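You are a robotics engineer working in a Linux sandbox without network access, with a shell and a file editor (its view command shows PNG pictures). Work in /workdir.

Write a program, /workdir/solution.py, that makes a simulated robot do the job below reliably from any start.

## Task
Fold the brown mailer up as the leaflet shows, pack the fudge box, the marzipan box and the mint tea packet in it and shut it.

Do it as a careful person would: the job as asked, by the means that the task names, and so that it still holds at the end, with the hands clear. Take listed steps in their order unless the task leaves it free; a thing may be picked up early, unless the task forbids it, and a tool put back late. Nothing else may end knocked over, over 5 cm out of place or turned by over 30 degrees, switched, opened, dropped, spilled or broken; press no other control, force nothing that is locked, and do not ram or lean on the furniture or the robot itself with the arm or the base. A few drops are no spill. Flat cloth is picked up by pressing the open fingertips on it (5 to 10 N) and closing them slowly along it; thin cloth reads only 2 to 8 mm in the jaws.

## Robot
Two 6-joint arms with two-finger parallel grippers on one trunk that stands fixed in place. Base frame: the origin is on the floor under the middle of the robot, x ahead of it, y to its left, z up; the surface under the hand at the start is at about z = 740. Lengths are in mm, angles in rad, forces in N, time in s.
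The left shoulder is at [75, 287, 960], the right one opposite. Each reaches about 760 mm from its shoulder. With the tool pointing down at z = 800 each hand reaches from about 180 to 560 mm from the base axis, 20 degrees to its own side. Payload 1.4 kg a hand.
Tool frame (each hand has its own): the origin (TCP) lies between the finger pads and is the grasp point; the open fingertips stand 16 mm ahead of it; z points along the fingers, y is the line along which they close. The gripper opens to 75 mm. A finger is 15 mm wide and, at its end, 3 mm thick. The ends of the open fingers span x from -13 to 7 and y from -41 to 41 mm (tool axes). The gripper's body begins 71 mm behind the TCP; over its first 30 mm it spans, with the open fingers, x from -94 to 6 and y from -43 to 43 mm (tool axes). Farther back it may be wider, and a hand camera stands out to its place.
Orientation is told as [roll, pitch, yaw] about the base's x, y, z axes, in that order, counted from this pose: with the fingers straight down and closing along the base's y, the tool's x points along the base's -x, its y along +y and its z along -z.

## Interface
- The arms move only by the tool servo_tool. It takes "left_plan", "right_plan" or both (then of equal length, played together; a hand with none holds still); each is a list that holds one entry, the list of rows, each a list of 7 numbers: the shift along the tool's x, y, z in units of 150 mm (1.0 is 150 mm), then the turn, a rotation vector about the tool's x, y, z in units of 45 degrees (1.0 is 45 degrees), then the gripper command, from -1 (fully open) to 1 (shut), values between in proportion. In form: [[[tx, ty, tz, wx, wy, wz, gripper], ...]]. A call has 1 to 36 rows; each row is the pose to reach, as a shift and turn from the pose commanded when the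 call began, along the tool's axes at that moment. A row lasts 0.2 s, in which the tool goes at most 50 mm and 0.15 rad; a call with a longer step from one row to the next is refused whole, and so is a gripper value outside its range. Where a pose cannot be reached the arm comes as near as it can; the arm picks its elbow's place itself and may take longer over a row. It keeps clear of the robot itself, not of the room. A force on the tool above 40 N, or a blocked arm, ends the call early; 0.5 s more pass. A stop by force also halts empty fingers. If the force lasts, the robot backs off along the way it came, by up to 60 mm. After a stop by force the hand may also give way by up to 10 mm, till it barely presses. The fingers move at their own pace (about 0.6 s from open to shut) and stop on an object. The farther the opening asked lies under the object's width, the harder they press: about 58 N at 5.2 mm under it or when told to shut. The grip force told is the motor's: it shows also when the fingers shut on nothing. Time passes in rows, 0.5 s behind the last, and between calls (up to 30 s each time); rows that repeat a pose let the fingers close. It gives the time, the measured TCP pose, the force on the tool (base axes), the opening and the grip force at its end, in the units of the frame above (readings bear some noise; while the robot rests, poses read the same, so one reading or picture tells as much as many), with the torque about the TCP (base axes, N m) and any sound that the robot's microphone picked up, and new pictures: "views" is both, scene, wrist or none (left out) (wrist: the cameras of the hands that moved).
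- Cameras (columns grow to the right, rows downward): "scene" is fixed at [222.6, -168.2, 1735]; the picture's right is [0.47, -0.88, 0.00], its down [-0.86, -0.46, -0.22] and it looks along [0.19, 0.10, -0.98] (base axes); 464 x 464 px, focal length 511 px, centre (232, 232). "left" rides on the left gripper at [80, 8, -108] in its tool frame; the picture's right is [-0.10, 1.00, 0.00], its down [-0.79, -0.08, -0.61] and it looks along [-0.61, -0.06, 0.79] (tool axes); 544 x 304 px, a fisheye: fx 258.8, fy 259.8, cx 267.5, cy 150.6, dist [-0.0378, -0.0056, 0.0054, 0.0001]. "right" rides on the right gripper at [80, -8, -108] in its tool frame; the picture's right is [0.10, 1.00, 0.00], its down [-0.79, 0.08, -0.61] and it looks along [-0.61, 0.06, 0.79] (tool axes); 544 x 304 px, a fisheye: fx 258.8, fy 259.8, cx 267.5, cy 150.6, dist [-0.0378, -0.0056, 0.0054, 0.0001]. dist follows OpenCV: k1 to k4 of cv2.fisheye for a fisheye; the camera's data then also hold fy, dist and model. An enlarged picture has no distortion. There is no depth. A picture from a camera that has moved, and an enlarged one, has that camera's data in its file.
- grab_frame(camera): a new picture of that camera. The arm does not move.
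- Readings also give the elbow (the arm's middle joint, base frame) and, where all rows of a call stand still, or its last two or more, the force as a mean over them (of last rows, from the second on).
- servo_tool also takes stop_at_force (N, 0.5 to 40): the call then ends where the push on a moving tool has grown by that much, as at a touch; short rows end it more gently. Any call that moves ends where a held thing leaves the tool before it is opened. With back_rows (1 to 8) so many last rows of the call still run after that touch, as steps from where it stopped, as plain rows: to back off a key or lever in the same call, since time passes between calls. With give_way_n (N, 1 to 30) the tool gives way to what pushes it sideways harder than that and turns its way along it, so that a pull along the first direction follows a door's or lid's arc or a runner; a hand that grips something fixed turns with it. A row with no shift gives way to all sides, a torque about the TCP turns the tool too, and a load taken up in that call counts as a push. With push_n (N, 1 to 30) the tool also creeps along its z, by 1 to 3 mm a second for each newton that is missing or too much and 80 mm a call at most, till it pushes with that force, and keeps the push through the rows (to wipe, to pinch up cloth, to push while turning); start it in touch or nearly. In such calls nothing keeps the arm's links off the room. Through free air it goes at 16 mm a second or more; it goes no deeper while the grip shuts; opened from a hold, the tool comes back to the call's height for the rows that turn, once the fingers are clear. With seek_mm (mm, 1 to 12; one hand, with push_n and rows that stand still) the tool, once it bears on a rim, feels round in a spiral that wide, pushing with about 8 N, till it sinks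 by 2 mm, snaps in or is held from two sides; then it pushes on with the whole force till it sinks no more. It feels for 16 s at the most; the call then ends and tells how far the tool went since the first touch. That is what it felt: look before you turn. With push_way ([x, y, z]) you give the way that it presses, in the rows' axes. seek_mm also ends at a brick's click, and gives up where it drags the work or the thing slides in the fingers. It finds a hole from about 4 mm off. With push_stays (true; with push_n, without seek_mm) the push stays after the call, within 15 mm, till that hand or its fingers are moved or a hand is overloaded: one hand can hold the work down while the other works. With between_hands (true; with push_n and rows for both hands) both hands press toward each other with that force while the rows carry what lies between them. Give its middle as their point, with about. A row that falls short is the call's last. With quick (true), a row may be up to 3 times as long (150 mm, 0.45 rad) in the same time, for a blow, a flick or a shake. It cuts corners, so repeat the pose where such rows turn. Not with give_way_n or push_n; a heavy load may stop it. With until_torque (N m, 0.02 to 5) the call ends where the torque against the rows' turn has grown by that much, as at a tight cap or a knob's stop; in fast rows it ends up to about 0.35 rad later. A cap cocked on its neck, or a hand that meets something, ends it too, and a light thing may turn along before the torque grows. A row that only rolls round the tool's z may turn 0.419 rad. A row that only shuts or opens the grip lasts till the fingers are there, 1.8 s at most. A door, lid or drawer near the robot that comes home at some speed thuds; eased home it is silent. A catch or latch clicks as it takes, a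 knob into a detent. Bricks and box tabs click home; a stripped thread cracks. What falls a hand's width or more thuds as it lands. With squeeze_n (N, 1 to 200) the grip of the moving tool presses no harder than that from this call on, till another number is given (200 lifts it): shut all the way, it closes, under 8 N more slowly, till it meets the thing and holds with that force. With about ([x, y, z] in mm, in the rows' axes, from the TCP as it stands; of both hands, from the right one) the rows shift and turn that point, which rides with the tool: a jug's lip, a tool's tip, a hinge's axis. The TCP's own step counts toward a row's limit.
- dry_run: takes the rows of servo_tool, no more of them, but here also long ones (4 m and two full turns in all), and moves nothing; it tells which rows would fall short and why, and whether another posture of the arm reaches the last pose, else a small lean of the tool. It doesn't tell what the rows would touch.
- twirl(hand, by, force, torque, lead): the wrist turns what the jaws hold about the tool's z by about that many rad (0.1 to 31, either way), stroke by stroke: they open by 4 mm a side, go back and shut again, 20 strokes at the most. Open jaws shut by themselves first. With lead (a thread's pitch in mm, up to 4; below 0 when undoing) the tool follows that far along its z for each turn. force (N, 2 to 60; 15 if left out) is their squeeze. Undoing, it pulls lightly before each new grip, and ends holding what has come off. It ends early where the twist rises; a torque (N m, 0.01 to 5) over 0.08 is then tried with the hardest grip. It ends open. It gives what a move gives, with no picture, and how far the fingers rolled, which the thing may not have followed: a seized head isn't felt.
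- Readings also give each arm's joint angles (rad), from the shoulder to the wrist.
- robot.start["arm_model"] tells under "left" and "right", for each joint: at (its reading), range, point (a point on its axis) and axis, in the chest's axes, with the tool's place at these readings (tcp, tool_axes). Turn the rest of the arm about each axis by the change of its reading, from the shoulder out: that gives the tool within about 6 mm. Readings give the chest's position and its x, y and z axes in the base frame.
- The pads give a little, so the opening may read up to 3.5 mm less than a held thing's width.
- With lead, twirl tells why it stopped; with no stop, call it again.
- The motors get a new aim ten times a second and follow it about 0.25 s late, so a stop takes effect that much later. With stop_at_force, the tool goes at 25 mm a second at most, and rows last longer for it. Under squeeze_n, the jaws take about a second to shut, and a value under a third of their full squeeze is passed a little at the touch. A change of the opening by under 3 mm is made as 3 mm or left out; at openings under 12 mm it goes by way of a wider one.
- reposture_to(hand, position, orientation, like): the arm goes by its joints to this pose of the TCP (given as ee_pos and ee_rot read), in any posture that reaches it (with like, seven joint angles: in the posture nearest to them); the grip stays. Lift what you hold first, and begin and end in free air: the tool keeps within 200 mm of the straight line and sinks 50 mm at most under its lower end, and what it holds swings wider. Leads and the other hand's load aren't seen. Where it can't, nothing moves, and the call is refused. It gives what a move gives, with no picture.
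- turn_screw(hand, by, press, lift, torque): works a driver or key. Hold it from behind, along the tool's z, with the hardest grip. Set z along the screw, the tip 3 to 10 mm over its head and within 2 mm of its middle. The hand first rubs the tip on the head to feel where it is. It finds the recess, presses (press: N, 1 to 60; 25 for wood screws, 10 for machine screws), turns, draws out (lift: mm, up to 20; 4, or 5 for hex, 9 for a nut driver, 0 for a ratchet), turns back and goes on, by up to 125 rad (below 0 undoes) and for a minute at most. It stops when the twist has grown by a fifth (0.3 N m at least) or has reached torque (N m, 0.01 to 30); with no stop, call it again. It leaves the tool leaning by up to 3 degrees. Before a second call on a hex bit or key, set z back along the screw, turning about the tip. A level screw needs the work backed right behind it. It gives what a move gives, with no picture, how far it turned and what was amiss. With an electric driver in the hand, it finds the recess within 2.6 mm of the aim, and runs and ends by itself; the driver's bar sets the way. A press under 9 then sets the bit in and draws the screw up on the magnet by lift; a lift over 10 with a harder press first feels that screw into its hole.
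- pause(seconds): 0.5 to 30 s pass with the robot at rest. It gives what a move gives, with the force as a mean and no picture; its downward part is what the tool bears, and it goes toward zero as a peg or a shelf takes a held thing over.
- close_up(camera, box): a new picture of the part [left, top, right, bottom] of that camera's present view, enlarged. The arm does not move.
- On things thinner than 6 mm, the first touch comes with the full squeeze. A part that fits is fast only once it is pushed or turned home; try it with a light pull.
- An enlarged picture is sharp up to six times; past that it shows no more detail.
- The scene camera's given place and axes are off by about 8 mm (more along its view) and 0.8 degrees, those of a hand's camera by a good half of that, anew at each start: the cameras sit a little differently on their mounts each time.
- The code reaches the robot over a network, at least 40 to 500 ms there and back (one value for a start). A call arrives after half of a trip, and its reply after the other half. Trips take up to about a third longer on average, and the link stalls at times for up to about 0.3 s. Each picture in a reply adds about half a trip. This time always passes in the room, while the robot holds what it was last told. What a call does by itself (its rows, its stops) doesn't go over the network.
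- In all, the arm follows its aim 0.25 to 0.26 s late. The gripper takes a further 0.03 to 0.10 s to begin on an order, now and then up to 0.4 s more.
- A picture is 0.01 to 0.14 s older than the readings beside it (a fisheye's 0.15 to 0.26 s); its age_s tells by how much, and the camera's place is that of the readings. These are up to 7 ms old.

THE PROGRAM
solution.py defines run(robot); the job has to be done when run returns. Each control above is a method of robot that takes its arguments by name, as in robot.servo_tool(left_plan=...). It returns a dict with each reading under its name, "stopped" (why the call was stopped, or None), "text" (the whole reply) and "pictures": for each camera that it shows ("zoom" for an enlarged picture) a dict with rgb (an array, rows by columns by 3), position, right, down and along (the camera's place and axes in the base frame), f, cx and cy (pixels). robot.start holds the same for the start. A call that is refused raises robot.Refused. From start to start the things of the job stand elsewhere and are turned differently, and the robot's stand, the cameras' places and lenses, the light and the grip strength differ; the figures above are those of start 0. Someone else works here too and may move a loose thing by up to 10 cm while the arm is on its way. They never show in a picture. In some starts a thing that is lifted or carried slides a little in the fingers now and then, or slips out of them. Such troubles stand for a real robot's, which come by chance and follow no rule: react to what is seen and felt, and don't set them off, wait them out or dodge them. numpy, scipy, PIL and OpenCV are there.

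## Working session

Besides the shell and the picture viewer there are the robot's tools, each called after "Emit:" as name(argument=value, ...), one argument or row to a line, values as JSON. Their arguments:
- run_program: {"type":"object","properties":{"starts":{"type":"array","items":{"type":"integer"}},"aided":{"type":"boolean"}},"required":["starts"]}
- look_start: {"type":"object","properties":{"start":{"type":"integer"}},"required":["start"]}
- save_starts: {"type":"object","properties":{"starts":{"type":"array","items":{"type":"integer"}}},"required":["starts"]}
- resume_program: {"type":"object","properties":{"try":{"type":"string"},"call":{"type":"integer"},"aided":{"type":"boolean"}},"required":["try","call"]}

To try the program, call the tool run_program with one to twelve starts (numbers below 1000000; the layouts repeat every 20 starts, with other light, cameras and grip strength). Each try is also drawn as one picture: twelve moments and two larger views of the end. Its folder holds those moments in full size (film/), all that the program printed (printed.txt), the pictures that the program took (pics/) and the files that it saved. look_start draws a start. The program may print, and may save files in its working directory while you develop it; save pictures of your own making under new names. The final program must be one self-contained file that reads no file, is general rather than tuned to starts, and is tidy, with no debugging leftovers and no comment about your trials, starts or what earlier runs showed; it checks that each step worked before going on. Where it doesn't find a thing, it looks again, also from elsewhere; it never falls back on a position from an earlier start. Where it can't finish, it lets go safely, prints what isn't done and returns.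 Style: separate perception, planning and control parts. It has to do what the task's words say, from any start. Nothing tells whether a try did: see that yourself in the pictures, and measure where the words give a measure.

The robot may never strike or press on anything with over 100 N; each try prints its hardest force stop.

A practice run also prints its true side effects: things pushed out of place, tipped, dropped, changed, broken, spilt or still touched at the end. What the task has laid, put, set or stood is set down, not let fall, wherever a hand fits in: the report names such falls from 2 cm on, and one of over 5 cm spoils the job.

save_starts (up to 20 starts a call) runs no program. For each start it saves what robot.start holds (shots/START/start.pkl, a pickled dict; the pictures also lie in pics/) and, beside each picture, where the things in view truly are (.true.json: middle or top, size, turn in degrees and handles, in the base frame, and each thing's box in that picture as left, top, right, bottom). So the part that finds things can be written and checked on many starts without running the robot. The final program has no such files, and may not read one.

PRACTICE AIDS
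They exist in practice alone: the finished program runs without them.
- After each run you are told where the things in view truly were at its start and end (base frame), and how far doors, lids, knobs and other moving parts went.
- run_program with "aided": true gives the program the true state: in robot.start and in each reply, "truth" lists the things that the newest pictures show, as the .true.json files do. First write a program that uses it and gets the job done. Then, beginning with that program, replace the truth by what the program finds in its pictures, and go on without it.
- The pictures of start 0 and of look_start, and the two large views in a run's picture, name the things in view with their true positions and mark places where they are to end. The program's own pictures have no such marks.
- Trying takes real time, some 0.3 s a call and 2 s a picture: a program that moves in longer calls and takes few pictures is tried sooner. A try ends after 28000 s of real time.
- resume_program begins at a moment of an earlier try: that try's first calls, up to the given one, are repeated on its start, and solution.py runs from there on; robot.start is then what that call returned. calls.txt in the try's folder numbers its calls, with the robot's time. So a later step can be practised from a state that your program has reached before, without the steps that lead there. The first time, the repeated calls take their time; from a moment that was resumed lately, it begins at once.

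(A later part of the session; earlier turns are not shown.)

```bash
cd /workdir && cat src/f_plan.py
```

```text
# ---------------------------------------------------------------- planning: keys
# Keys are planned in the mailer's axes for the left hand and the left side. The right hand gets their mirror image.

OPEN = 75.0
WORK_X, FLAT_X, OVERFOLD_X, WORK_Y = 365.0, (325.0, 345.0), 300.0, (-60.0, 120.0)
MIRROR = np.diag([1.0, -1.0, 1.0, 1.0])
BACK_EAR, FRONT_EAR = "left back ear", "left front ear"
TRAY = {"back": 90}


class Key:
    """A pose of the tool, its opening, and the force and moment (N m) that it is to exert there."""

    def __init__(self, t, width, force=(0, 0, 0), at=None, moment=(0, 0, 0)):
        self.t, self.width = t, width
        self.force, self.moment = vec(*force), vec(*moment)
        self.at = apply(t, TIP) if at is None else vec(*at)

    def moved(self, motion):
        matrix = motion[:3, :3]
        return Key(motion @ self.t, self.width, matrix @ self.force, apply(motion, self.at), matrix @ self.moment)

    def off(self, u=0, v=0, z=0, back=0, width=None):
        """The key without its load, shifted, drawn back along the fingers, or with another opening."""
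        return Key(shift(u, v, z) @ self.t @ shift(0, 0, -back), self.width if width is None else width)

    def on_side(self, side):
        if side == "left":
            return self
        flip = vec(1, -1, 1)
        return Key(MIRROR @ self.t @ MIRROR, self.width, flip * self.force, flip * self.at, -flip * self.moment)


def attitude(yaw, near, out):
    """Fingers down and turned by yaw; then the hand leans towards the robot and to the left."""
    up = unit(vec(-np.tan(np.radians(near)), np.tan(np.radians(out)), 1))
    axis = np.cross(UP, up)
    return rotation(axis / np.sinc(np.arccos(up[2]) / np.pi)) @ rotation(UP * np.radians(yaw)) @ FINGERS_DOWN


def leaning(near, out):
    """Fingers that close along v, leaning towards the robot and then rolled to the left."""
    return rotation(-X * np.radians(out)) @ rotation(-Y * np.radians(near)) @ FINGERS_DOWN


def key_at(point, matrix, width, tool_point=TIP, force=(0, 0, 0)):
    """The key that puts a point of the tool at a point and exerts a force there."""
    return Key(pose(matrix, vec(*point) - matrix @ tool_point), width, force, point)


def low_corner(matrix, y):
    """The lower corner of a fingertip."""
    return vec(6 if matrix[2, 0] < 0 else -7, y, 16)


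def spot(name, angles, u, v, z=0):
    return apply(folded(name, angles), (u, v, z))


def carried(grip, name, angles):
    """For a tool pose that grips a panel at some angles: the tool's pose as a function of the angles."""
    relative = inverse(folded(name, angles)) @ grip
    return lambda new_angles: folded(name, new_angles) @ relative


# ---------------------------------------------------------------- planning: looking

def lookout(yaw, near, out, place):
    return Key(pose(attitude(yaw, near, out), place), OPEN)


REST = lookout(-10, 0, 15, (-40, 215, 190))
OTHER_LOOKOUTS = [lookout(-90, 0, 24, (0, 185, 230)), lookout(-20, 15, 15, (10, 215, 260))]
CALIBRATION_LOOKOUTS = [lookout(10, 32, 10, (80, 130, 130)), lookout(-60, 20, 40, (30, 130, 110)),
                        lookout(-90, 0, 12, (10, 130, 150)), lookout(25, 5, 35, (-30, 170, 110)), REST]
LID_LOOKOUT = lookout(-90, 0, 42, (-30, 145, 95))
TRAY_LOOKOUT = lookout(0, 12, 0, (-35, 8, 140))
ITEM_LOOKOUTS = [lookout(0, 12, 0, (60, 260, 190)), lookout(0, 30, 0, (140, 190, 170)),
                 lookout(0, 0, 0, (-70, 300, 200)), lookout(30, 15, 0, (60, 330, 190))]


# ---------------------------------------------------------------- planning: the flat blank

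def slide_key(z, press=0):
    """Shut fingertips over the flat side wall."""
    return key_at((40, 118, CARD + z), FINGERS_DOWN, 0, force=-press * UP)


def drag_keys(start, end, press):
    """A fingertip that presses on the blank drags it from one pose to another; it overshoots, as friction holds it back."""
    way = (end[:3, 3] - start[:3, 3]) / max(distance(start, end), 10)
    return [Key(t, 0, press * (way / 2 - UP)) for t in (start, shift(9 * way) @ end)]


def press_key(place, z, press=0):
    """Both open fingertips on the blank, to pin it."""
    return key_at((*place, CARD + z), attitude(-90, 0, 28), 60, (6, 0, 16), -press * UP)


def ear_key(angle, yaw, lean, depth, push, lift):
    """The outer finger's pad against the edge or the underside of the back ear."""
    frame, matrix = folded(BACK_EAR, {BACK_EAR: angle}), attitude(yaw, 10, lean)
    along, normal = frame[:3, 1], frame[:3, 2]
    tip = apply(frame, (86, 144, 0)) + depth * (matrix[:, 2] if matrix[:, 2] @ normal < 0 else -along)
    return key_at(tip, matrix, 40, low_corner(matrix, 20), lift * normal - push * along)


def ear_lift():
    """The pad rubs the flat ear's edge up off the table."""
    return [ear_key(*row) for row in ((0, 12, 9, 0, 11, 0), (4, 12, 9, 0, 11, 0.5), (8, 12, 9, 0, 11, 1),
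                                      (12, 11, 10, 0, 11, 1), (16, 10, 12, 0, 11, 1), (20, 9, 15, 0, 11, 1.5),
                                      (25, 7, 20, 0, 10, 1.5), (30, 5, 25, 0, 9, 2), (37, 3, 30, 0, 8, 2.5),
                                      (45, 0, 33, 0, 7, 3), (52, 0, 33, 0, 6, 3))]


def ear_sweep(angle, top):
    """The finger gets under the raised ear and sweeps it far over, since it springs back."""
    depth = min((54 * sin(angle) - 3) / cos(30), 20)
    rows = [(37, 32, depth, 4, 1.5), (50, 33, depth, 3, 2), (62, 30, 14, 1, 2), (75, 26, 15, 0, 2), (90, 22, 16, 0, 2.5),
            (110, 18, 16, 0, 3), (130, 15, 16, 0, 3), (top, 15, 16, 0, 3.5)]
    rows = [(angle, 30, depth, 0, 0), (angle + 5, 30, depth, 3, 0.5)] + [row for row in rows if row[0] > angle + 10]
    return [ear_key(a, 0, *rest) for a, *rest in rows]


# ---------------------------------------------------------------- planning: front and back walls

EAR_PAD = vec(-4, 0, 5)


def ear_grip(angles, u):
    """The jaws round the raised back ear, which is the handle for the back wall."""
    spin = min(angles["back"] - angles["base"], 44)
    t = tool_pose(vec(u, EAR_V + 42, CARD / 2), vec(-sin(spin), -cos(spin), 0), -UP, EAR_PAD)
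    return Key(folded(BACK_EAR, angles) @ t, 30)


def back_wall_key(grip, wall, press, pull, limit):
    """The hand that holds the ear at an angle of the back wall; past a limit the ear turns in the pads."""
    place = apply(grip({"back": wall, BACK_EAR: 89}), EAR_PAD)
    matrix = grip({"back": min(wall, limit), BACK_EAR: 89})[:3, :3]
    return Key(pose(matrix, place - matrix @ EAR_PAD), 0, (-pull, 0, -press), place)


def lid_down_key(wall, gap=0):
    """Shut fingertips on the lid's inside: they lay it on the table, which tips the base up."""
    return key_at(spot("back", {"back": wall}, 160, 40, CARD + gap), attitude(0, 22, 0), 0)


def rocking_keys():
    """Shut fingertips come down behind the front wall of the tipped mailer and rock it forward."""
    return [key_at((u, 30, z), FINGERS_DOWN, 0) for u, z in ((45, 200), (45, 70), (25, 45), (-5, 20), (-5, 120))]


def front_grip(tilt, wall, width, v=35, depth=32, spin=20):
    """The jaws round the front wall."""
    t = tool_pose(vec(-BASE_U - depth, v, CARD / 2), vec(cos(spin), -sin(spin), 0), UP)
    return Key(folded("front", {"base": tilt, "front": wall}) @ t, width)


def front_wall_key(tilt, wall, moment, press=None):
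    """The hand folds the front wall, and bears down on the crease so that the base stays on its back edge."""
    press = moment * 1000 / (2 * BASE_U) if press is None else press
    return Key(front_grip(tilt, wall, 0).t, 0, -press * UP, spot("base", {"base": tilt}, -BASE_U, 35), moment * Y)


def front_ear_sweep(angle, top):
    """Shut fingertips push the front ear round, far past the right angle."""
    hinge, keys = vec(-61, EAR_V, 30), []
    for a in [angle - 24] + [a for a in (0, 25, 50, 75, 100, 115, 128) if angle - 5 < a < top - 8] + [top]:
        along, normal = vec(sin(a), cos(a), 0), vec(cos(a), -sin(a), 0)
        tip = hinge + along * 46 - normal * np.interp(a, (0, 25, 100, 146), (11, 16, 8, 6)) + UP * np.interp(a, (0, 90), (-3, 2))
        keys.append(key_at(tip, attitude(-90, 0, np.interp(a, (25, 120), (20, 42))), 0, force=normal * max(a, 0) / 38))
    return keys


# ---------------------------------------------------------------- planning: rolling a side wall

def roll_key(v, z, out, width, near, push, u):
    return key_at((u, v, z), leaning(near, out), width, (0, width / 2, 16), -push * Y)


def straddle_key(z, out, width, near, u):
    """The outer finger props the outer wall while the inner finger folds the inner wall down."""
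    matrix, outer = leaning(near, out), vec(u, 96, z)
    inner = outer - matrix[:, 1] * width
    lever = (inner - (0, 88, 66))[1:]
    fold = np.degrees(np.arctan2(-lever[0], lever[1])) % 360
    folding = (280 + 1.2 * fold) / max(np.hypot(*lever), 20) * vec(0, -cos(fold), -sin(fold))
    at = outer if out > 3 else vec(u, 96, 62)
    propping = max(0, (480 - np.cross(inner - (0, BASE_V, 0), folding)[0]) / at[2] + 1.5)
    return Key(key_at(outer, matrix, width, (0, width / 2, 16)).t, width, folding - propping * Y, at,
               np.cross(inner - at, folding) / 1000)


def roll_sweep():
    """From under the side's edge to the outer wall standing upright between the fingers."""
    return [roll_key(*row) for row in ((212, 22, 50, 0, 8, 0, 30), (196, 48, 48, 0, 12, 1, 30), (182, 62, 48, 15, 20, 2, 25),
                                       (160, 62, 48, 46, 28, 3, 15), (135, 56, 48, 60, 32, 4, 10),
                                       (114, 52, 48, 60, 34, 5, 8))]


def roll_over():
    return [straddle_key(*row) for row in ((48, 48, 58, 36, 8), (50, 35, 46, 38, 10), (52, 18, 35, 41, 12),
                                           (48, 6, 29, 44, 22), (38, 0, 25, 48, 32), (28, 0, 23, 49, 40))]


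def clamp_key(width=0, push=0, press=0):
    """The jaws round the rolled wall; the palm can press its top strip down."""
    return Key(roll_key(90, 28, 0, 0, 48, 0, 34).t, width, (0, -push, -press), (-35, 90, 67))


class Holder:
    """The hand that holds the mailer down with a force at a point, and with a moment that keeps the back wall up."""

    def __init__(self, t, at, press, moment):
        self.t, self.at, self.press, self.moment = t, at, press, moment

    def key(self, tilt=0, push=0, prop=0):
        """It can tilt the mailer about its own side, which lifts the other side, or brace it against the other hand."""
        return Key(turn(X, -tilt, (0, BASE_V, 0)) @ self.t, 0, (0, -push, -self.press), self.at, (prop, -self.moment, 0))


# ---------------------------------------------------------------- planning: the items

CARRY_Z, GATE_U, GATE_V = 30.0, -25.0, 205.0
PACKING_PITCH, FETCHING_PITCHES = 18.0, (18.0, 6.0, -6.0, -18.0, 36.0)
SLOTS = {"fudge box": 49.0, "mint tea packet": -50.0, "marzipan box": 0.0}
TRAY_RIM = Shape(np.eye(4), [0 if name in ("base", "lid", "flap") or "wing" in name else 90 for name in NAMES]).rim[::2]


def hand_beside(box, place):
    return "left" if place[1, 3] > box[1, 3] else "right"


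def item_grip(pitch):
    """The tool's pose on an item, whose origin is the middle of its underside."""
    return tool_pose(vec(-np.clip(pitch, -18, 18), 0, 7), vec(sin(pitch), 0, -cos(pitch)), Y, (0, 0, 12))


class Carriage:
    """A grip on an item and the item's poses on its way, judged by the arm's reach and the hand's clearance."""

    def __init__(self, arm, pitch, route, obstacles):
        self.grip, self.route = item_grip(pitch), route
        tools = [blend(a, b, part) @ self.grip for a, b in zip(route[1:], route[2:]) for part in np.linspace(0, 1, 6)]
        room = min(arm.room(t) for t in tools[::2] + tools[-1:])
        gap = min(hand_gap(t, obstacles) for t in tools + [shift(z * UP) @ tools[0] for z in (-CARRY_Z, 50, 100)])
        self.feasible = room > -0.1 and gap > 10
        self.merit = (self.feasible + min(room, 0.05) + min(gap, 22) / 200 - abs(pitch - PACKING_PITCH) / 1000
                      - abs(yaw_of(inverse(route[0]) @ route[-1])) / 5000)


def best_carriage(arm, place, goal, obstacles, pitches=(PACKING_PITCH,)):
    """The best way to take an item by either end and bring it, low over the table, to above a goal."""
    carriages = []
    for start in (place, place @ turn(UP, 180)):
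        lifted, high = (shift(CARRY_Z * UP) @ t for t in (start, goal))
        (x, y, z), (goal_x, goal_y, _) = lifted[:3, 3], high[:3, 3]
        vias = [pose(t[:3, :3], position) for t, position in
                ((high, (x, y, z)), (lifted, (goal_x, goal_y, z)), (lifted, (x, goal_y, z)), (high, (x, goal_y, z)))]
        carriages += [Carriage(arm, pitch, [start, lifted, via, high], obstacles)
                      for via in [blend(lifted, high, 0.5)] + vias for pitch in pitches]
    return max(carriages, key=lambda carriage: carriage.merit)


def packing_carriage(arms, place, tray):
    """The hand on an item's side, and how it brings the item to the gate beside the tray."""
    hand = hand_beside(tray, place)
    return hand, best_carriage(arms[hand], place, tray @ shift(GATE_U, SIDE[hand] * GATE_V, 0), apply(tray, TRAY_RIM))


def free_slot(name, spans):
    """Where across the tray an item goes, given the spans of those in it, and how high the floor is there."""
    def room(v):
        return min([max(low - v, v - high) - ITEMS[name][1] / 2 for low, high in spans] + [8])

    v = max(np.arange(-50.0, 51), key=lambda v: room(v) - abs(v - SLOTS[name]) / 200)
    return (v, 0.0) if room(v) > 0 else (0.0, ITEMS[name][2])


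def footprint(name, place, margin=0.0):
    half = ITEMS[name][:2] / 2 + margin
    return apply(place, [(a * half[0], b * half[1], 0) for a, b in ((1, 1), (-1, 1), (-1, -1), (1, -1))])


def overlapping(a, b):
    return cv2.intersectConvexConvex(*(cv2.convexHull(np.float32(p)[:, :2].copy()) for p in (a, b)))[0] > 0


def work_areas(box, goal):
    """What the blank sweeps on its way to a goal and in its later shifts, and where the fingers work beside it."""
    flat = [np.c_[panel.outline, 0 * panel.outline[:, 0]] for panel in PANELS.values()]
    areas = [np.vstack([apply(blend(box, goal, part), corners) for part in (0, 0.5, 1)]) for corners in flat]
    x, y, _ = goal[:3, 3]
    for x_range, v in (((x + 70, x + 120), 185), ((OVERFOLD_X - 55, WORK_X + 60), 226), ((WORK_X + 15, WORK_X + 45), 245)):
        areas.append(np.array([(along, y + s * v) for along in x_range for s in (1, -1)]))
    return areas


def in_the_way(name, place, areas):
    return any(overlapping(footprint(name, place, 8), area) for area in areas)


def free_spots(name, items, box, areas):
    """Places on an item's side of the mailer where it is clear of some areas and of the others, the nearest first."""
    here = items[name]
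    others = [footprint(other, place, 12) for other, place in items.items() if other != name]
    side = np.sign(apply(inverse(box), here[:3, 3])[1])
    spots = [box @ shift(u, side * v, 0) for u in range(10, 211, 25) for v in (210, 235, 260, 285)]
    spots = [spot for spot in spots if not in_the_way(name, spot, areas)
             and not any(overlapping(footprint(name, spot, 12), other) for other in others)]
    return sorted(spots, key=lambda spot: distance(spot, here) + 2 * abs(apply(inverse(box), spot[:3, 3])[1]))


# ---------------------------------------------------------------- planning: flap, wings and lid

def flap_grip(lid, flap, width=0, moment=0, push=0):
    """The jaws round the tuck flap."""
    angles = {**TRAY, "lid": lid, "flap": flap}
    t = folded("flap", angles) @ tool_pose(vec(FLAP_U + 27, 35, CARD / 2), vec(-cos(40), -sin(40), 0), -UP)
    return Key(t, width, -folded("lid", angles)[:3, 2] * push, spot("lid", angles, FLAP_U, 35, CARD / 2), -moment * Y)


def wing_key(lid, wing, width, push, gap=0):
    """The front finger's tip on the outside of the wing; the rear finger props the lid."""
    frame, matrix = folded("left wing", {**TRAY, "lid": lid, "left wing": wing}), attitude(90, 0, 58)
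    corner = low_corner(matrix, -np.sign(matrix[0, 1]) * width / 2)
    return key_at(apply(frame, (178, WING_V + 40, -gap)), matrix, width, corner, frame[:3, 2] * push)


def wing_sweep(lid, angle):
    rows = ((25, 52, 5, 9), (55, 56, 6, 12), (80, 58, 5, 8), (100, 54, 5, 3), (118, 46, 5, 0), (135, 36, 4, 0),
            (150, 26, 2, 0), (160, 13, 0, 0))
    return [wing_key(lid, angle, 54, 0, gap) for gap in (25, 5)] + [
        wing_key(lid + yielded, a, width, push) for a, width, push, yielded in rows if a > angle + 5]


FLAP_REACH, LID_REACH = 35.0, 70.0


def corner_hand(near):
    return rotation(-Y * np.radians(near)) @ attitude(-90, 0, 35)


def corner_moments(lid, flap, rest):
    """The moments (N mm) with which flap and lid spring back."""
    return np.clip(11.5 * (flap - rest), 0, 170 + 3 * flap), np.clip(14 * lid, 0, 200 + 3 * lid)


def tuck_key(lid, flap, rest, gap=0):
    """The front finger bends the flap and so draws the lid down."""
    angles = {**TRAY, "lid": lid, "flap": flap}
    front = spot("flap", angles, FLAP_U + FLAP_REACH, 8, -gap)
    levers = [front - spot("lid", angles, FLAP_U, 8, CARD / 2), front - (BASE_U, 8, 64.5)]
    push, lift = np.linalg.solve([(-lever[2], lever[0]) for lever in levers], corner_moments(lid, flap, rest))
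    return key_at(front, corner_hand(0), 66, (6, -33, 16), (min(push, 8) / 2, 0, lift))


def pinch_key(lid, flap, rest, slack=0):
    """The fingertips pinch the corner of flap and lid: the front one bends the flap in, the rear one lowers the lid."""
    angles = {**TRAY, "lid": lid, "flap": flap}
    front, rear = spot("flap", angles, FLAP_U + FLAP_REACH, 8), spot("lid", angles, LID_U + LID_REACH, 8)
    span, (flap_moment, lid_moment) = rear - front, corner_moments(lid, flap, rest)
    bending = flap_moment / FLAP_REACH
    lowering = max(0, lid_moment - bending * (FLAP_REACH + (FLAP_U - LID_U) * cos(flap))) / LID_REACH
    bending, lowering = bending * folded("flap", angles)[:3, 2], lowering * folded("lid", angles)[:3, 2]
    width = np.linalg.norm(span) + slack
    t = key_at(front, corner_hand(max(np.degrees(np.arctan2(span[2], span[0])), 4)), width, (6, -width / 2, 16)).t
    return Key(t, width, bending + lowering, front, np.cross(span, lowering) / 1000)


def backstop_key(gap, push=0):
    """Shut fingertips behind the back wall."""
    matrix = attitude(-32, -14, 55)
    return key_at((BASE_U + CARD / 2 + gap, -6, 48), matrix, 0, (6, 0, 16), -push * X)


def lid_key(lid, press, near=-4, width=OPEN, push=0):
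    """The rear finger's tip on the lid."""
    point = spot("lid", {**TRAY, "lid": lid}, LID_U + LID_REACH, 8)
    return key_at(point, corner_hand(near), width, (6, width / 2, 16), (push, 0, -press))
```

```bash
cd /workdir && cat src/a_geometry.py src/b_mailer.py src/c_arm.py src/g_control.py
```

```text
"""Fold the brown mailer, pack three things in it and shut it.

Lengths are in mm, forces in N and angles in degrees unless a name says otherwise.
A pose is a 4 x 4 matrix.
"""
import re

import cv2
import numpy as np
from scipy import ndimage
from scipy.spatial.transform import Rotation

# ---------------------------------------------------------------- geometry

X, Y, UP = np.eye(3)
TABLE_Z = 740.0
FINGERS_DOWN = np.diag([-1.0, 1.0, -1.0])
SIDE = {"left": 1, "right": -1}
OTHER = {"left": "right", "right": "left"}


def vec(*values):
    return np.array(values, float)


def unit(v):
    return np.asarray(v, float) / np.linalg.norm(v)


def sin(deg):
    return np.sin(np.radians(deg))


def cos(deg):
    return np.cos(np.radians(deg))


def wrap(deg, period=360.0):
    return (deg + period / 2) % period - period / 2


def rotation(rotvec):
    return cv2.Rodrigues(np.asarray(rotvec, float))[0]


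def rotvec_of(matrix):
    return Rotation.from_matrix(matrix[:3, :3]).as_rotvec()


def pose(matrix=np.eye(3), position=(0, 0, 0)):
    out = np.eye(4)
    out[:3, :3] = matrix
    out[:3, 3] = position
    return out


def shift(*offset):
    return pose(position=np.ravel(offset))


def turn(axis, deg, through=(0, 0, 0)):
    """The motion that turns about a line."""
    matrix = rotation(unit(axis) * np.radians(deg))
    return pose(matrix, through - matrix @ through)


def inverse(t):
    return pose(t[:3, :3].T, -t[:3, :3].T @ t[:3, 3])


def apply(t, points):
    return np.asarray(points, float) @ t[:3, :3].T + t[:3, 3]


def blend(a, b, part):
    matrix = a[:3, :3] @ rotation(part * rotvec_of(a[:3, :3].T @ b[:3, :3]))
    return pose(matrix, a[:3, 3] + part * (b[:3, 3] - a[:3, 3]))


def distance(a, b):
    return np.linalg.norm(a[:3, 3] - b[:3, 3])


def on_table(x, y, yaw):
    return shift(x, y, TABLE_Z) @ turn(UP, yaw)


def yaw_of(t):
    return np.degrees(np.arctan2(t[1, 0] - t[0, 1], t[0, 0] + t[1, 1]))


def tool_pose(point, along, closing, tool_point=(0, 0, 16)):
    """The tool pose that puts tool_point at point, with the fingers pointing along a direction."""
    z = unit(along)
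    y = unit(closing - z * np.dot(closing, z))
    matrix = np.column_stack([np.cross(y, z), y, z])
    return pose(matrix, point - matrix @ tool_point)


# ---------------------------------------------------------------- the mailer's build
# Mailer axes: u towards the lid, v to the left, z up from the table. Panels are given as they lie flat.

CARD = 3.0
BASE_U, BASE_V = 59.0, 93.2
EAR_V, WING_V = 89.8, 82.4
WALL_TOP_V, INNER_V, SIDE_EDGE_V = 156.2, 163.1, 223.0
FRONT_EDGE_U, LID_U, FLAP_U, FLAP_EDGE_U = -121.0, 122.0, 235.0, 290.5


class Panel:
    """A flat piece of the blank, hinged to its parent along a crease. The base tips about its back edge."""

    def __init__(self, parent, crease, outward, outline):
        self.parent = parent
        self.crease = vec(*crease, CARD / 2)
        self.outward = vec(*outward, 0)
        self.axis = np.cross(self.outward, UP)
        self.outline = np.array(outline, float)
        if cv2.contourArea(self.outline.astype(np.float32), True) < 0:
            self.outline = self.outline[::-1]


def both_halves(half):
    return half + [(u, -v) for u, v in reversed(half)]


def build_panels():
    notch = [(FRONT_EDGE_U + 10.5 * sin(a), 10.5 * cos(a)) for a in (0, 36, 72)]
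    panels = {
        "base": Panel(None, (BASE_U, 0), (-1, 0), both_halves([(-BASE_U, BASE_V), (BASE_U, BASE_V)])),
        "front": Panel("base", (-BASE_U, 0), (-1, 0), both_halves([(-BASE_U, EAR_V), (FRONT_EDGE_U, EAR_V)] + notch)),
        "back": Panel("base", (BASE_U, 0), (1, 0), both_halves([(BASE_U, EAR_V), (LID_U, EAR_V)])),
        "lid": Panel("back", (LID_U, 0), (1, 0), both_halves([(LID_U, WING_V), (FLAP_U, WING_V)])),
        "flap": Panel("lid", (FLAP_U, 0), (1, 0), both_halves([(FLAP_U, 76.5), (268, 76), (277, 74.5), (284, 70),
                                                               (288.5, 63), (FLAP_EDGE_U, 55)])),
    }
    ear = [(61.5, EAR_V), (61.5, 140), (65.5, 143.8), (102.5, 143.8), (117, 120), (119.5, EAR_V)]
    wing = [(124.5, WING_V), (126.5, 91), (131.5, 100), (140, 111), (151, 121), (174, 134.8), (210.5, 134.8),
            (228.5, WING_V)]
    outer = [(-59.7, BASE_V), (-59.7, WALL_TOP_V), (59.7, WALL_TOP_V), (59.7, BASE_V)]
    top = [(-56, WALL_TOP_V), (-56, INNER_V), (56, INNER_V), (56, WALL_TOP_V)]
    edge = [(20, SIDE_EDGE_V), (22, SIDE_EDGE_V + 2.3), (40, SIDE_EDGE_V + 2.3), (42, SIDE_EDGE_V), (52.5, SIDE_EDGE_V),
            (55.7, INNER_V)]
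    inner = [(-u, v) for u, v in reversed(edge)] + edge
    for side, s in SIDE.items():
        for name, parent, crease_u, crease_v, outline in (
                ("front ear", "front", -90, EAR_V, [(-u, v) for u, v in ear]),
                ("back ear", "back", 90, EAR_V, ear),
                ("wing", "lid", 180, WING_V, wing),
                ("outer", "base", 0, BASE_V, outer),
                ("top", f"{side} outer", 0, WALL_TOP_V, top),
                ("inner", f"{side} top", 0, INNER_V, inner)):
            panels[f"{side} {name}"] = Panel(parent, (crease_u, s * crease_v), (0, s), [(u, s * v) for u, v in outline])
    return panels


PANELS = build_panels()
NAMES = list(PANELS)
ITEMS = {"fudge box": vec(82, 42, 18), "marzipan box": vec(78, 36, 18), "mint tea packet": vec(74, 44, 18)}


def folded(name, angles):
    """The motion that takes a panel from flat to its place at these crease angles, in the mailer's axes."""
    t = np.eye(4)
    while name:
        panel = PANELS[name]
        t = turn(panel.axis, angles.get(name, 0.0), panel.crease) @ t
        name = panel.parent
    return t


# ---------------------------------------------------------------- the robot's build

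JOINTS = [0, 1, 3, 4, 5, 6]
STIFFNESS = vec(320, 320, 320, 15, 15, 10)
TRUNK_FRONT, TRUNK_TOP = 146.0, 868.0
REACH_MARGIN = 0.015
TIP = vec(0, 0, 16)
HAND_BALLS = np.array([(x, s * y, z, radius) for s in (1, -1) for x, y, z, radius in
                       ((-10, 42, -15, 32), (-40, 20, -85, 66), (100, 28, -108, 12), (100, 28, -142, 12))], float)
HAND_BLOCKS = np.array([((-30, -45, -17), (6, 45, 16)), ((-55, -52, -38), (6, 52, -17)), ((-100, -56, -200), (20, 56, -38)),
                        ((0, -28, -142), (100, 28, -108))], float)


class Arm:
    """Kinematics of one arm."""

    def __init__(self, start, hand):
        model = start["arm_model"][hand]
        chest = vec(*start["chest position"])
        self.at = np.array(model["at"], float)[JOINTS]
        self.range = np.array(model["range"], float)[JOINTS]
        self.points = np.array(model["point"], float)[JOINTS] + chest
        self.axes = np.array([unit(model["axis"][j]) for j in JOINTS])
        self.tool = pose(Rotation.from_matrix(np.array(model["tool_axes"], float).T).as_matrix(), model["tcp"] + chest)
        self.home = vec(0, 0, 1, 1, 1, 0) * np.pi / 2
        self.home_tool, points, axes = self.forward(self.home)
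        self.signs = np.sign([axes[0, 2], axes[4, 0], axes[5, 2]])
        self.shoulder = points[0]
        wrist = vec(points[5, 0], points[5, 1], points[4, 2])
        self.wrist_in_tool = apply(inverse(self.home_tool), wrist)
        links = np.diff(np.vstack([points[:4], wrist]), axis=0)
        self.links = links[:, 0] + 1j * links[:, 2]

    def forward(self, q):
        """The tool's pose, and each joint's point and axis."""
        t, points, axes = np.eye(4), [], []
        for point, axis, angle in zip(self.points, self.axes, q - self.at):
            points.append(apply(t, point))
            axes.append(t[:3, :3] @ axis)
            t = t @ turn(axis, np.degrees(angle), point)
        return t @ self.tool, np.array(points), np.array(axes)

    def solve(self, t):
        """The joint angles for a pose, and their least distance (rad) to a limit: below 0 out of reach."""
        wrist = apply(t, self.wrist_in_tool) - self.shoulder
        azimuth = np.arctan2(wrist[1], wrist[0])
        m = rotation(-azimuth * UP) @ t[:3, :3] @ self.home_tool[:3, :3].T
        pitch = np.arctan2(m[0, 2], m[2, 2])
        swing, roll = -np.arcsin(np.clip(m[1, 2], -1, 1)), np.arctan2(m[1, 0], m[1, 1])
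        base, upper, fore, last = self.links
        goal = np.hypot(wrist[0], wrist[1]) + 1j * wrist[2] - base - last * np.exp(-1j * pitch)
        bend = (abs(goal) ** 2 - abs(upper) ** 2 - abs(fore) ** 2) / (2 * abs(upper * fore))
        elbow = np.arccos(np.clip(bend, -1, 1)) + np.angle(fore / upper)
        lift = np.angle((upper + fore * np.exp(-1j * elbow)) / goal)
        q = self.home + vec(self.signs[0] * azimuth, lift, elbow, pitch - lift - elbow,
                            self.signs[1] * swing, self.signs[2] * roll)
        return q, min((q - self.range[:, 0]).min(), (self.range[:, 1] - q).min(), 0.55 * (0.992 - bend))

    def room(self, t):
        """How far (rad) a pose stays from the joints' limits and from the trunk; below 0 it is out of reach."""
        q, margin = self.solve(t)
        points = np.vstack([apply(t, HAND_BALLS[:, :3]), self.forward(q)[1][3:5]])
        radii = np.r_[HAND_BALLS[:, 3], 59, 49]
        beyond = points[:, ::2] - (TRUNK_FRONT, TRUNK_TOP)
        gaps = np.hypot(*np.maximum(beyond, 0).T) + np.minimum(beyond.max(1), 0) - radii
        return min(margin, gaps.min() / 200)

    def eased(self, t, command=lambda t: t, margin=REACH_MARGIN):
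        """The command for a pose, which is leant about the fingertips as little as the reach demands."""
        if self.room(command(t)) > margin:
            return command(t)
        tip = apply(t, TIP)
        for deg in range(3, 40, 3):
            best = max((command(turn(vec(cos(way), sin(way), 0), deg, tip) @ t) for way in range(0, 360, 45)), key=self.room)
            if self.room(best) > margin:
                return best
        return command(t)

    def loaded(self, t, force, at, moment):
        """The pose to command so that the soft joints, held at t, exert a force and a moment (N m)."""
        q, _ = self.solve(t)
        here, points, axes = self.forward(q)
        torque = np.cross(axes, at - points) @ force / 1000 + axes @ moment
        return self.forward(q + torque / STIFFNESS)[0] @ inverse(here) @ t


def hand_gap(t, points):
    """How near the hand, at a pose of its tool, comes to some points."""
    local = apply(inverse(t), points)[:, None]
    return np.linalg.norm(local - np.clip(local, HAND_BLOCKS[:, 0], HAND_BLOCKS[:, 1]), axis=2).min(initial=100)


# ---------------------------------------------------------------- control: the arms

SAG = vec(0, 0, 2)


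class Control:
    """Turns key poses into rows for the servo tool and keeps the latest readings."""

    def __init__(self, robot):
        self.robot, self.reading, self.clicks = robot, robot.start, 0
        self.arms = {hand: Arm(robot.start, hand) for hand in SIDE}
        self.errors = {hand: ArmError(arm, hand) for hand, arm in self.arms.items()}
        self.aim = {hand: self.measured(hand) for hand in SIDE}
        self.opening = {hand: self.width(hand) for hand in SIDE}

    def measured(self, hand):
        matrix = Rotation.from_euler("xyz", self.reading[hand + "_ee_rot"]).as_matrix() @ FINGERS_DOWN
        return pose(matrix, self.reading[hand + "_ee_pos"])

    def tool(self, hand):
        """Where the tool truly is."""
        return self.errors[hand].true_pose(self.measured(hand))

    def width(self, hand):
        return self.reading[hand + "_width"]

    def force(self, hand):
        return vec(*self.reading[hand + "_wrist_force"])

    def resync(self, hand):
        """In free air the hand rests near its command: what lies beyond the joints' friction is a lost count."""
        here, aim = self.measured(hand), self.aim[hand]
        off = here[:3, 3] + SAG - aim[:3, 3]
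        twist = rotvec_of(here @ inverse(aim))
        self.aim[hand] = pose(rotation(twist - np.clip(twist, -0.012, 0.012)) @ aim[:3, :3],
                              aim[:3, 3] + off - np.clip(off, -1.5, 1.5))

    def between(self, stations, step):
        """Rows that lead from the present aim through the stations, none longer than a step."""
        rows = {hand: [(self.aim[hand], self.opening[hand])] for hand in stations}
        for index in range(max(len(way) for way in stations.values())):
            goals = {hand: way[min(index, len(way) - 1)] for hand, way in stations.items()}
            ways = [inverse(rows[hand][-1][0]) @ goal for hand, (goal, _) in goals.items()]
            count = int(np.ceil(max(max(np.linalg.norm(way[:3, 3]) / step, np.linalg.norm(rotvec_of(way)) / 0.13, 1)
                                    for way in ways) - 1e-6))
            for hand, (goal, width) in goals.items():
                origin = rows[hand][-1][0]
                rows[hand] += [(blend(origin, goal, (k + 1) / count), width) for k in range(count)]
        return {hand: way[1:] for hand, way in rows.items()}

    def command(self, hand, key):
        arm, error = self.arms[hand], self.errors[hand]
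        return arm.eased(key.t, lambda t: arm.loaded(error.read_pose(t), key.force, key.at, key.moment))

    def rows(self, plans, step, hold):
        """The poses and openings, row by row and all within reach, that lead each hand through its keys."""
        rows = self.between({hand: [(self.command(hand, key), key.width) for key in keys] for hand, keys in plans.items()}, step)
        rows = self.between({hand: [(self.arms[hand].eased(t, margin=REACH_MARGIN / 3), width) for t, width in way]
                             for hand, way in rows.items()}, step)
        return {hand: way + way[-1:] * hold for hand, way in rows.items()}

    def call(self, rows, **options):
        for hand, way in rows.items():
            ways = [(inverse(self.aim[hand]) @ t, width) for t, width in way]
            options[hand + "_plan"] = [[[*(t[:3, 3] / 150), *(rotvec_of(t) / (np.pi / 4)), 1 - 2 * width / OPEN]
                                        for t, width in ways]]
            if "push_n" in options:
                options["push_way"] = list(self.aim[hand][:3, :3].T @ -UP)
        self.reading = self.robot.servo_tool(**options)
        self.clicks += str(self.reading.get("heard")).count("click")
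        for hand, way in rows.items():
            self.aim[hand], self.opening[hand] = way[-1]
        short = [hand for hand in rows if any(name.startswith(hand + " hand out of") for name in self.reading)]
        for hand in SIDE if self.reading["stopped"] else short:
            self.aim[hand] = self.measured(hand)
        return not (self.reading["stopped"] or short)

    def move(self, plans, step=30.0, hold=1, views="none", free=False, through_slips=True, **options):
        """Leads the hands through their keys; tells whether they got to the end."""
        rows = self.rows(plans, step, hold)
        standing = {hand: [(self.aim[hand], self.opening[hand])] for hand in SIDE if hand not in plans}
        while any(rows.values()):
            last = all(len(way) <= 36 for way in rows.values())
            if self.call({hand: way[:36] for hand, way in rows.items()}, views=views if last else "none", **options):
                rows = {hand: way[36:] for hand, way in rows.items()}
                continue
            slip = re.search(r"row (\d+).*left the tool", self.reading["stopped"] or "")
            if not (slip and through_slips):
                return False
            rows = self.between({**standing, **{hand: way[int(slip[1]) - 1:] for hand, way in rows.items()}}, step)
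        for hand in plans if free else ():
            self.resync(hand)
        return True

    def pause(self, seconds):
        self.reading = self.robot.pause(seconds=seconds)

    def picture(self, hand):
        """The picture that came with the latest readings, or else a new one."""
        pictures = self.reading.get("pictures", {})
        return (pictures if hand in pictures else self.robot.grab_frame(camera=hand)["pictures"])[hand]
```

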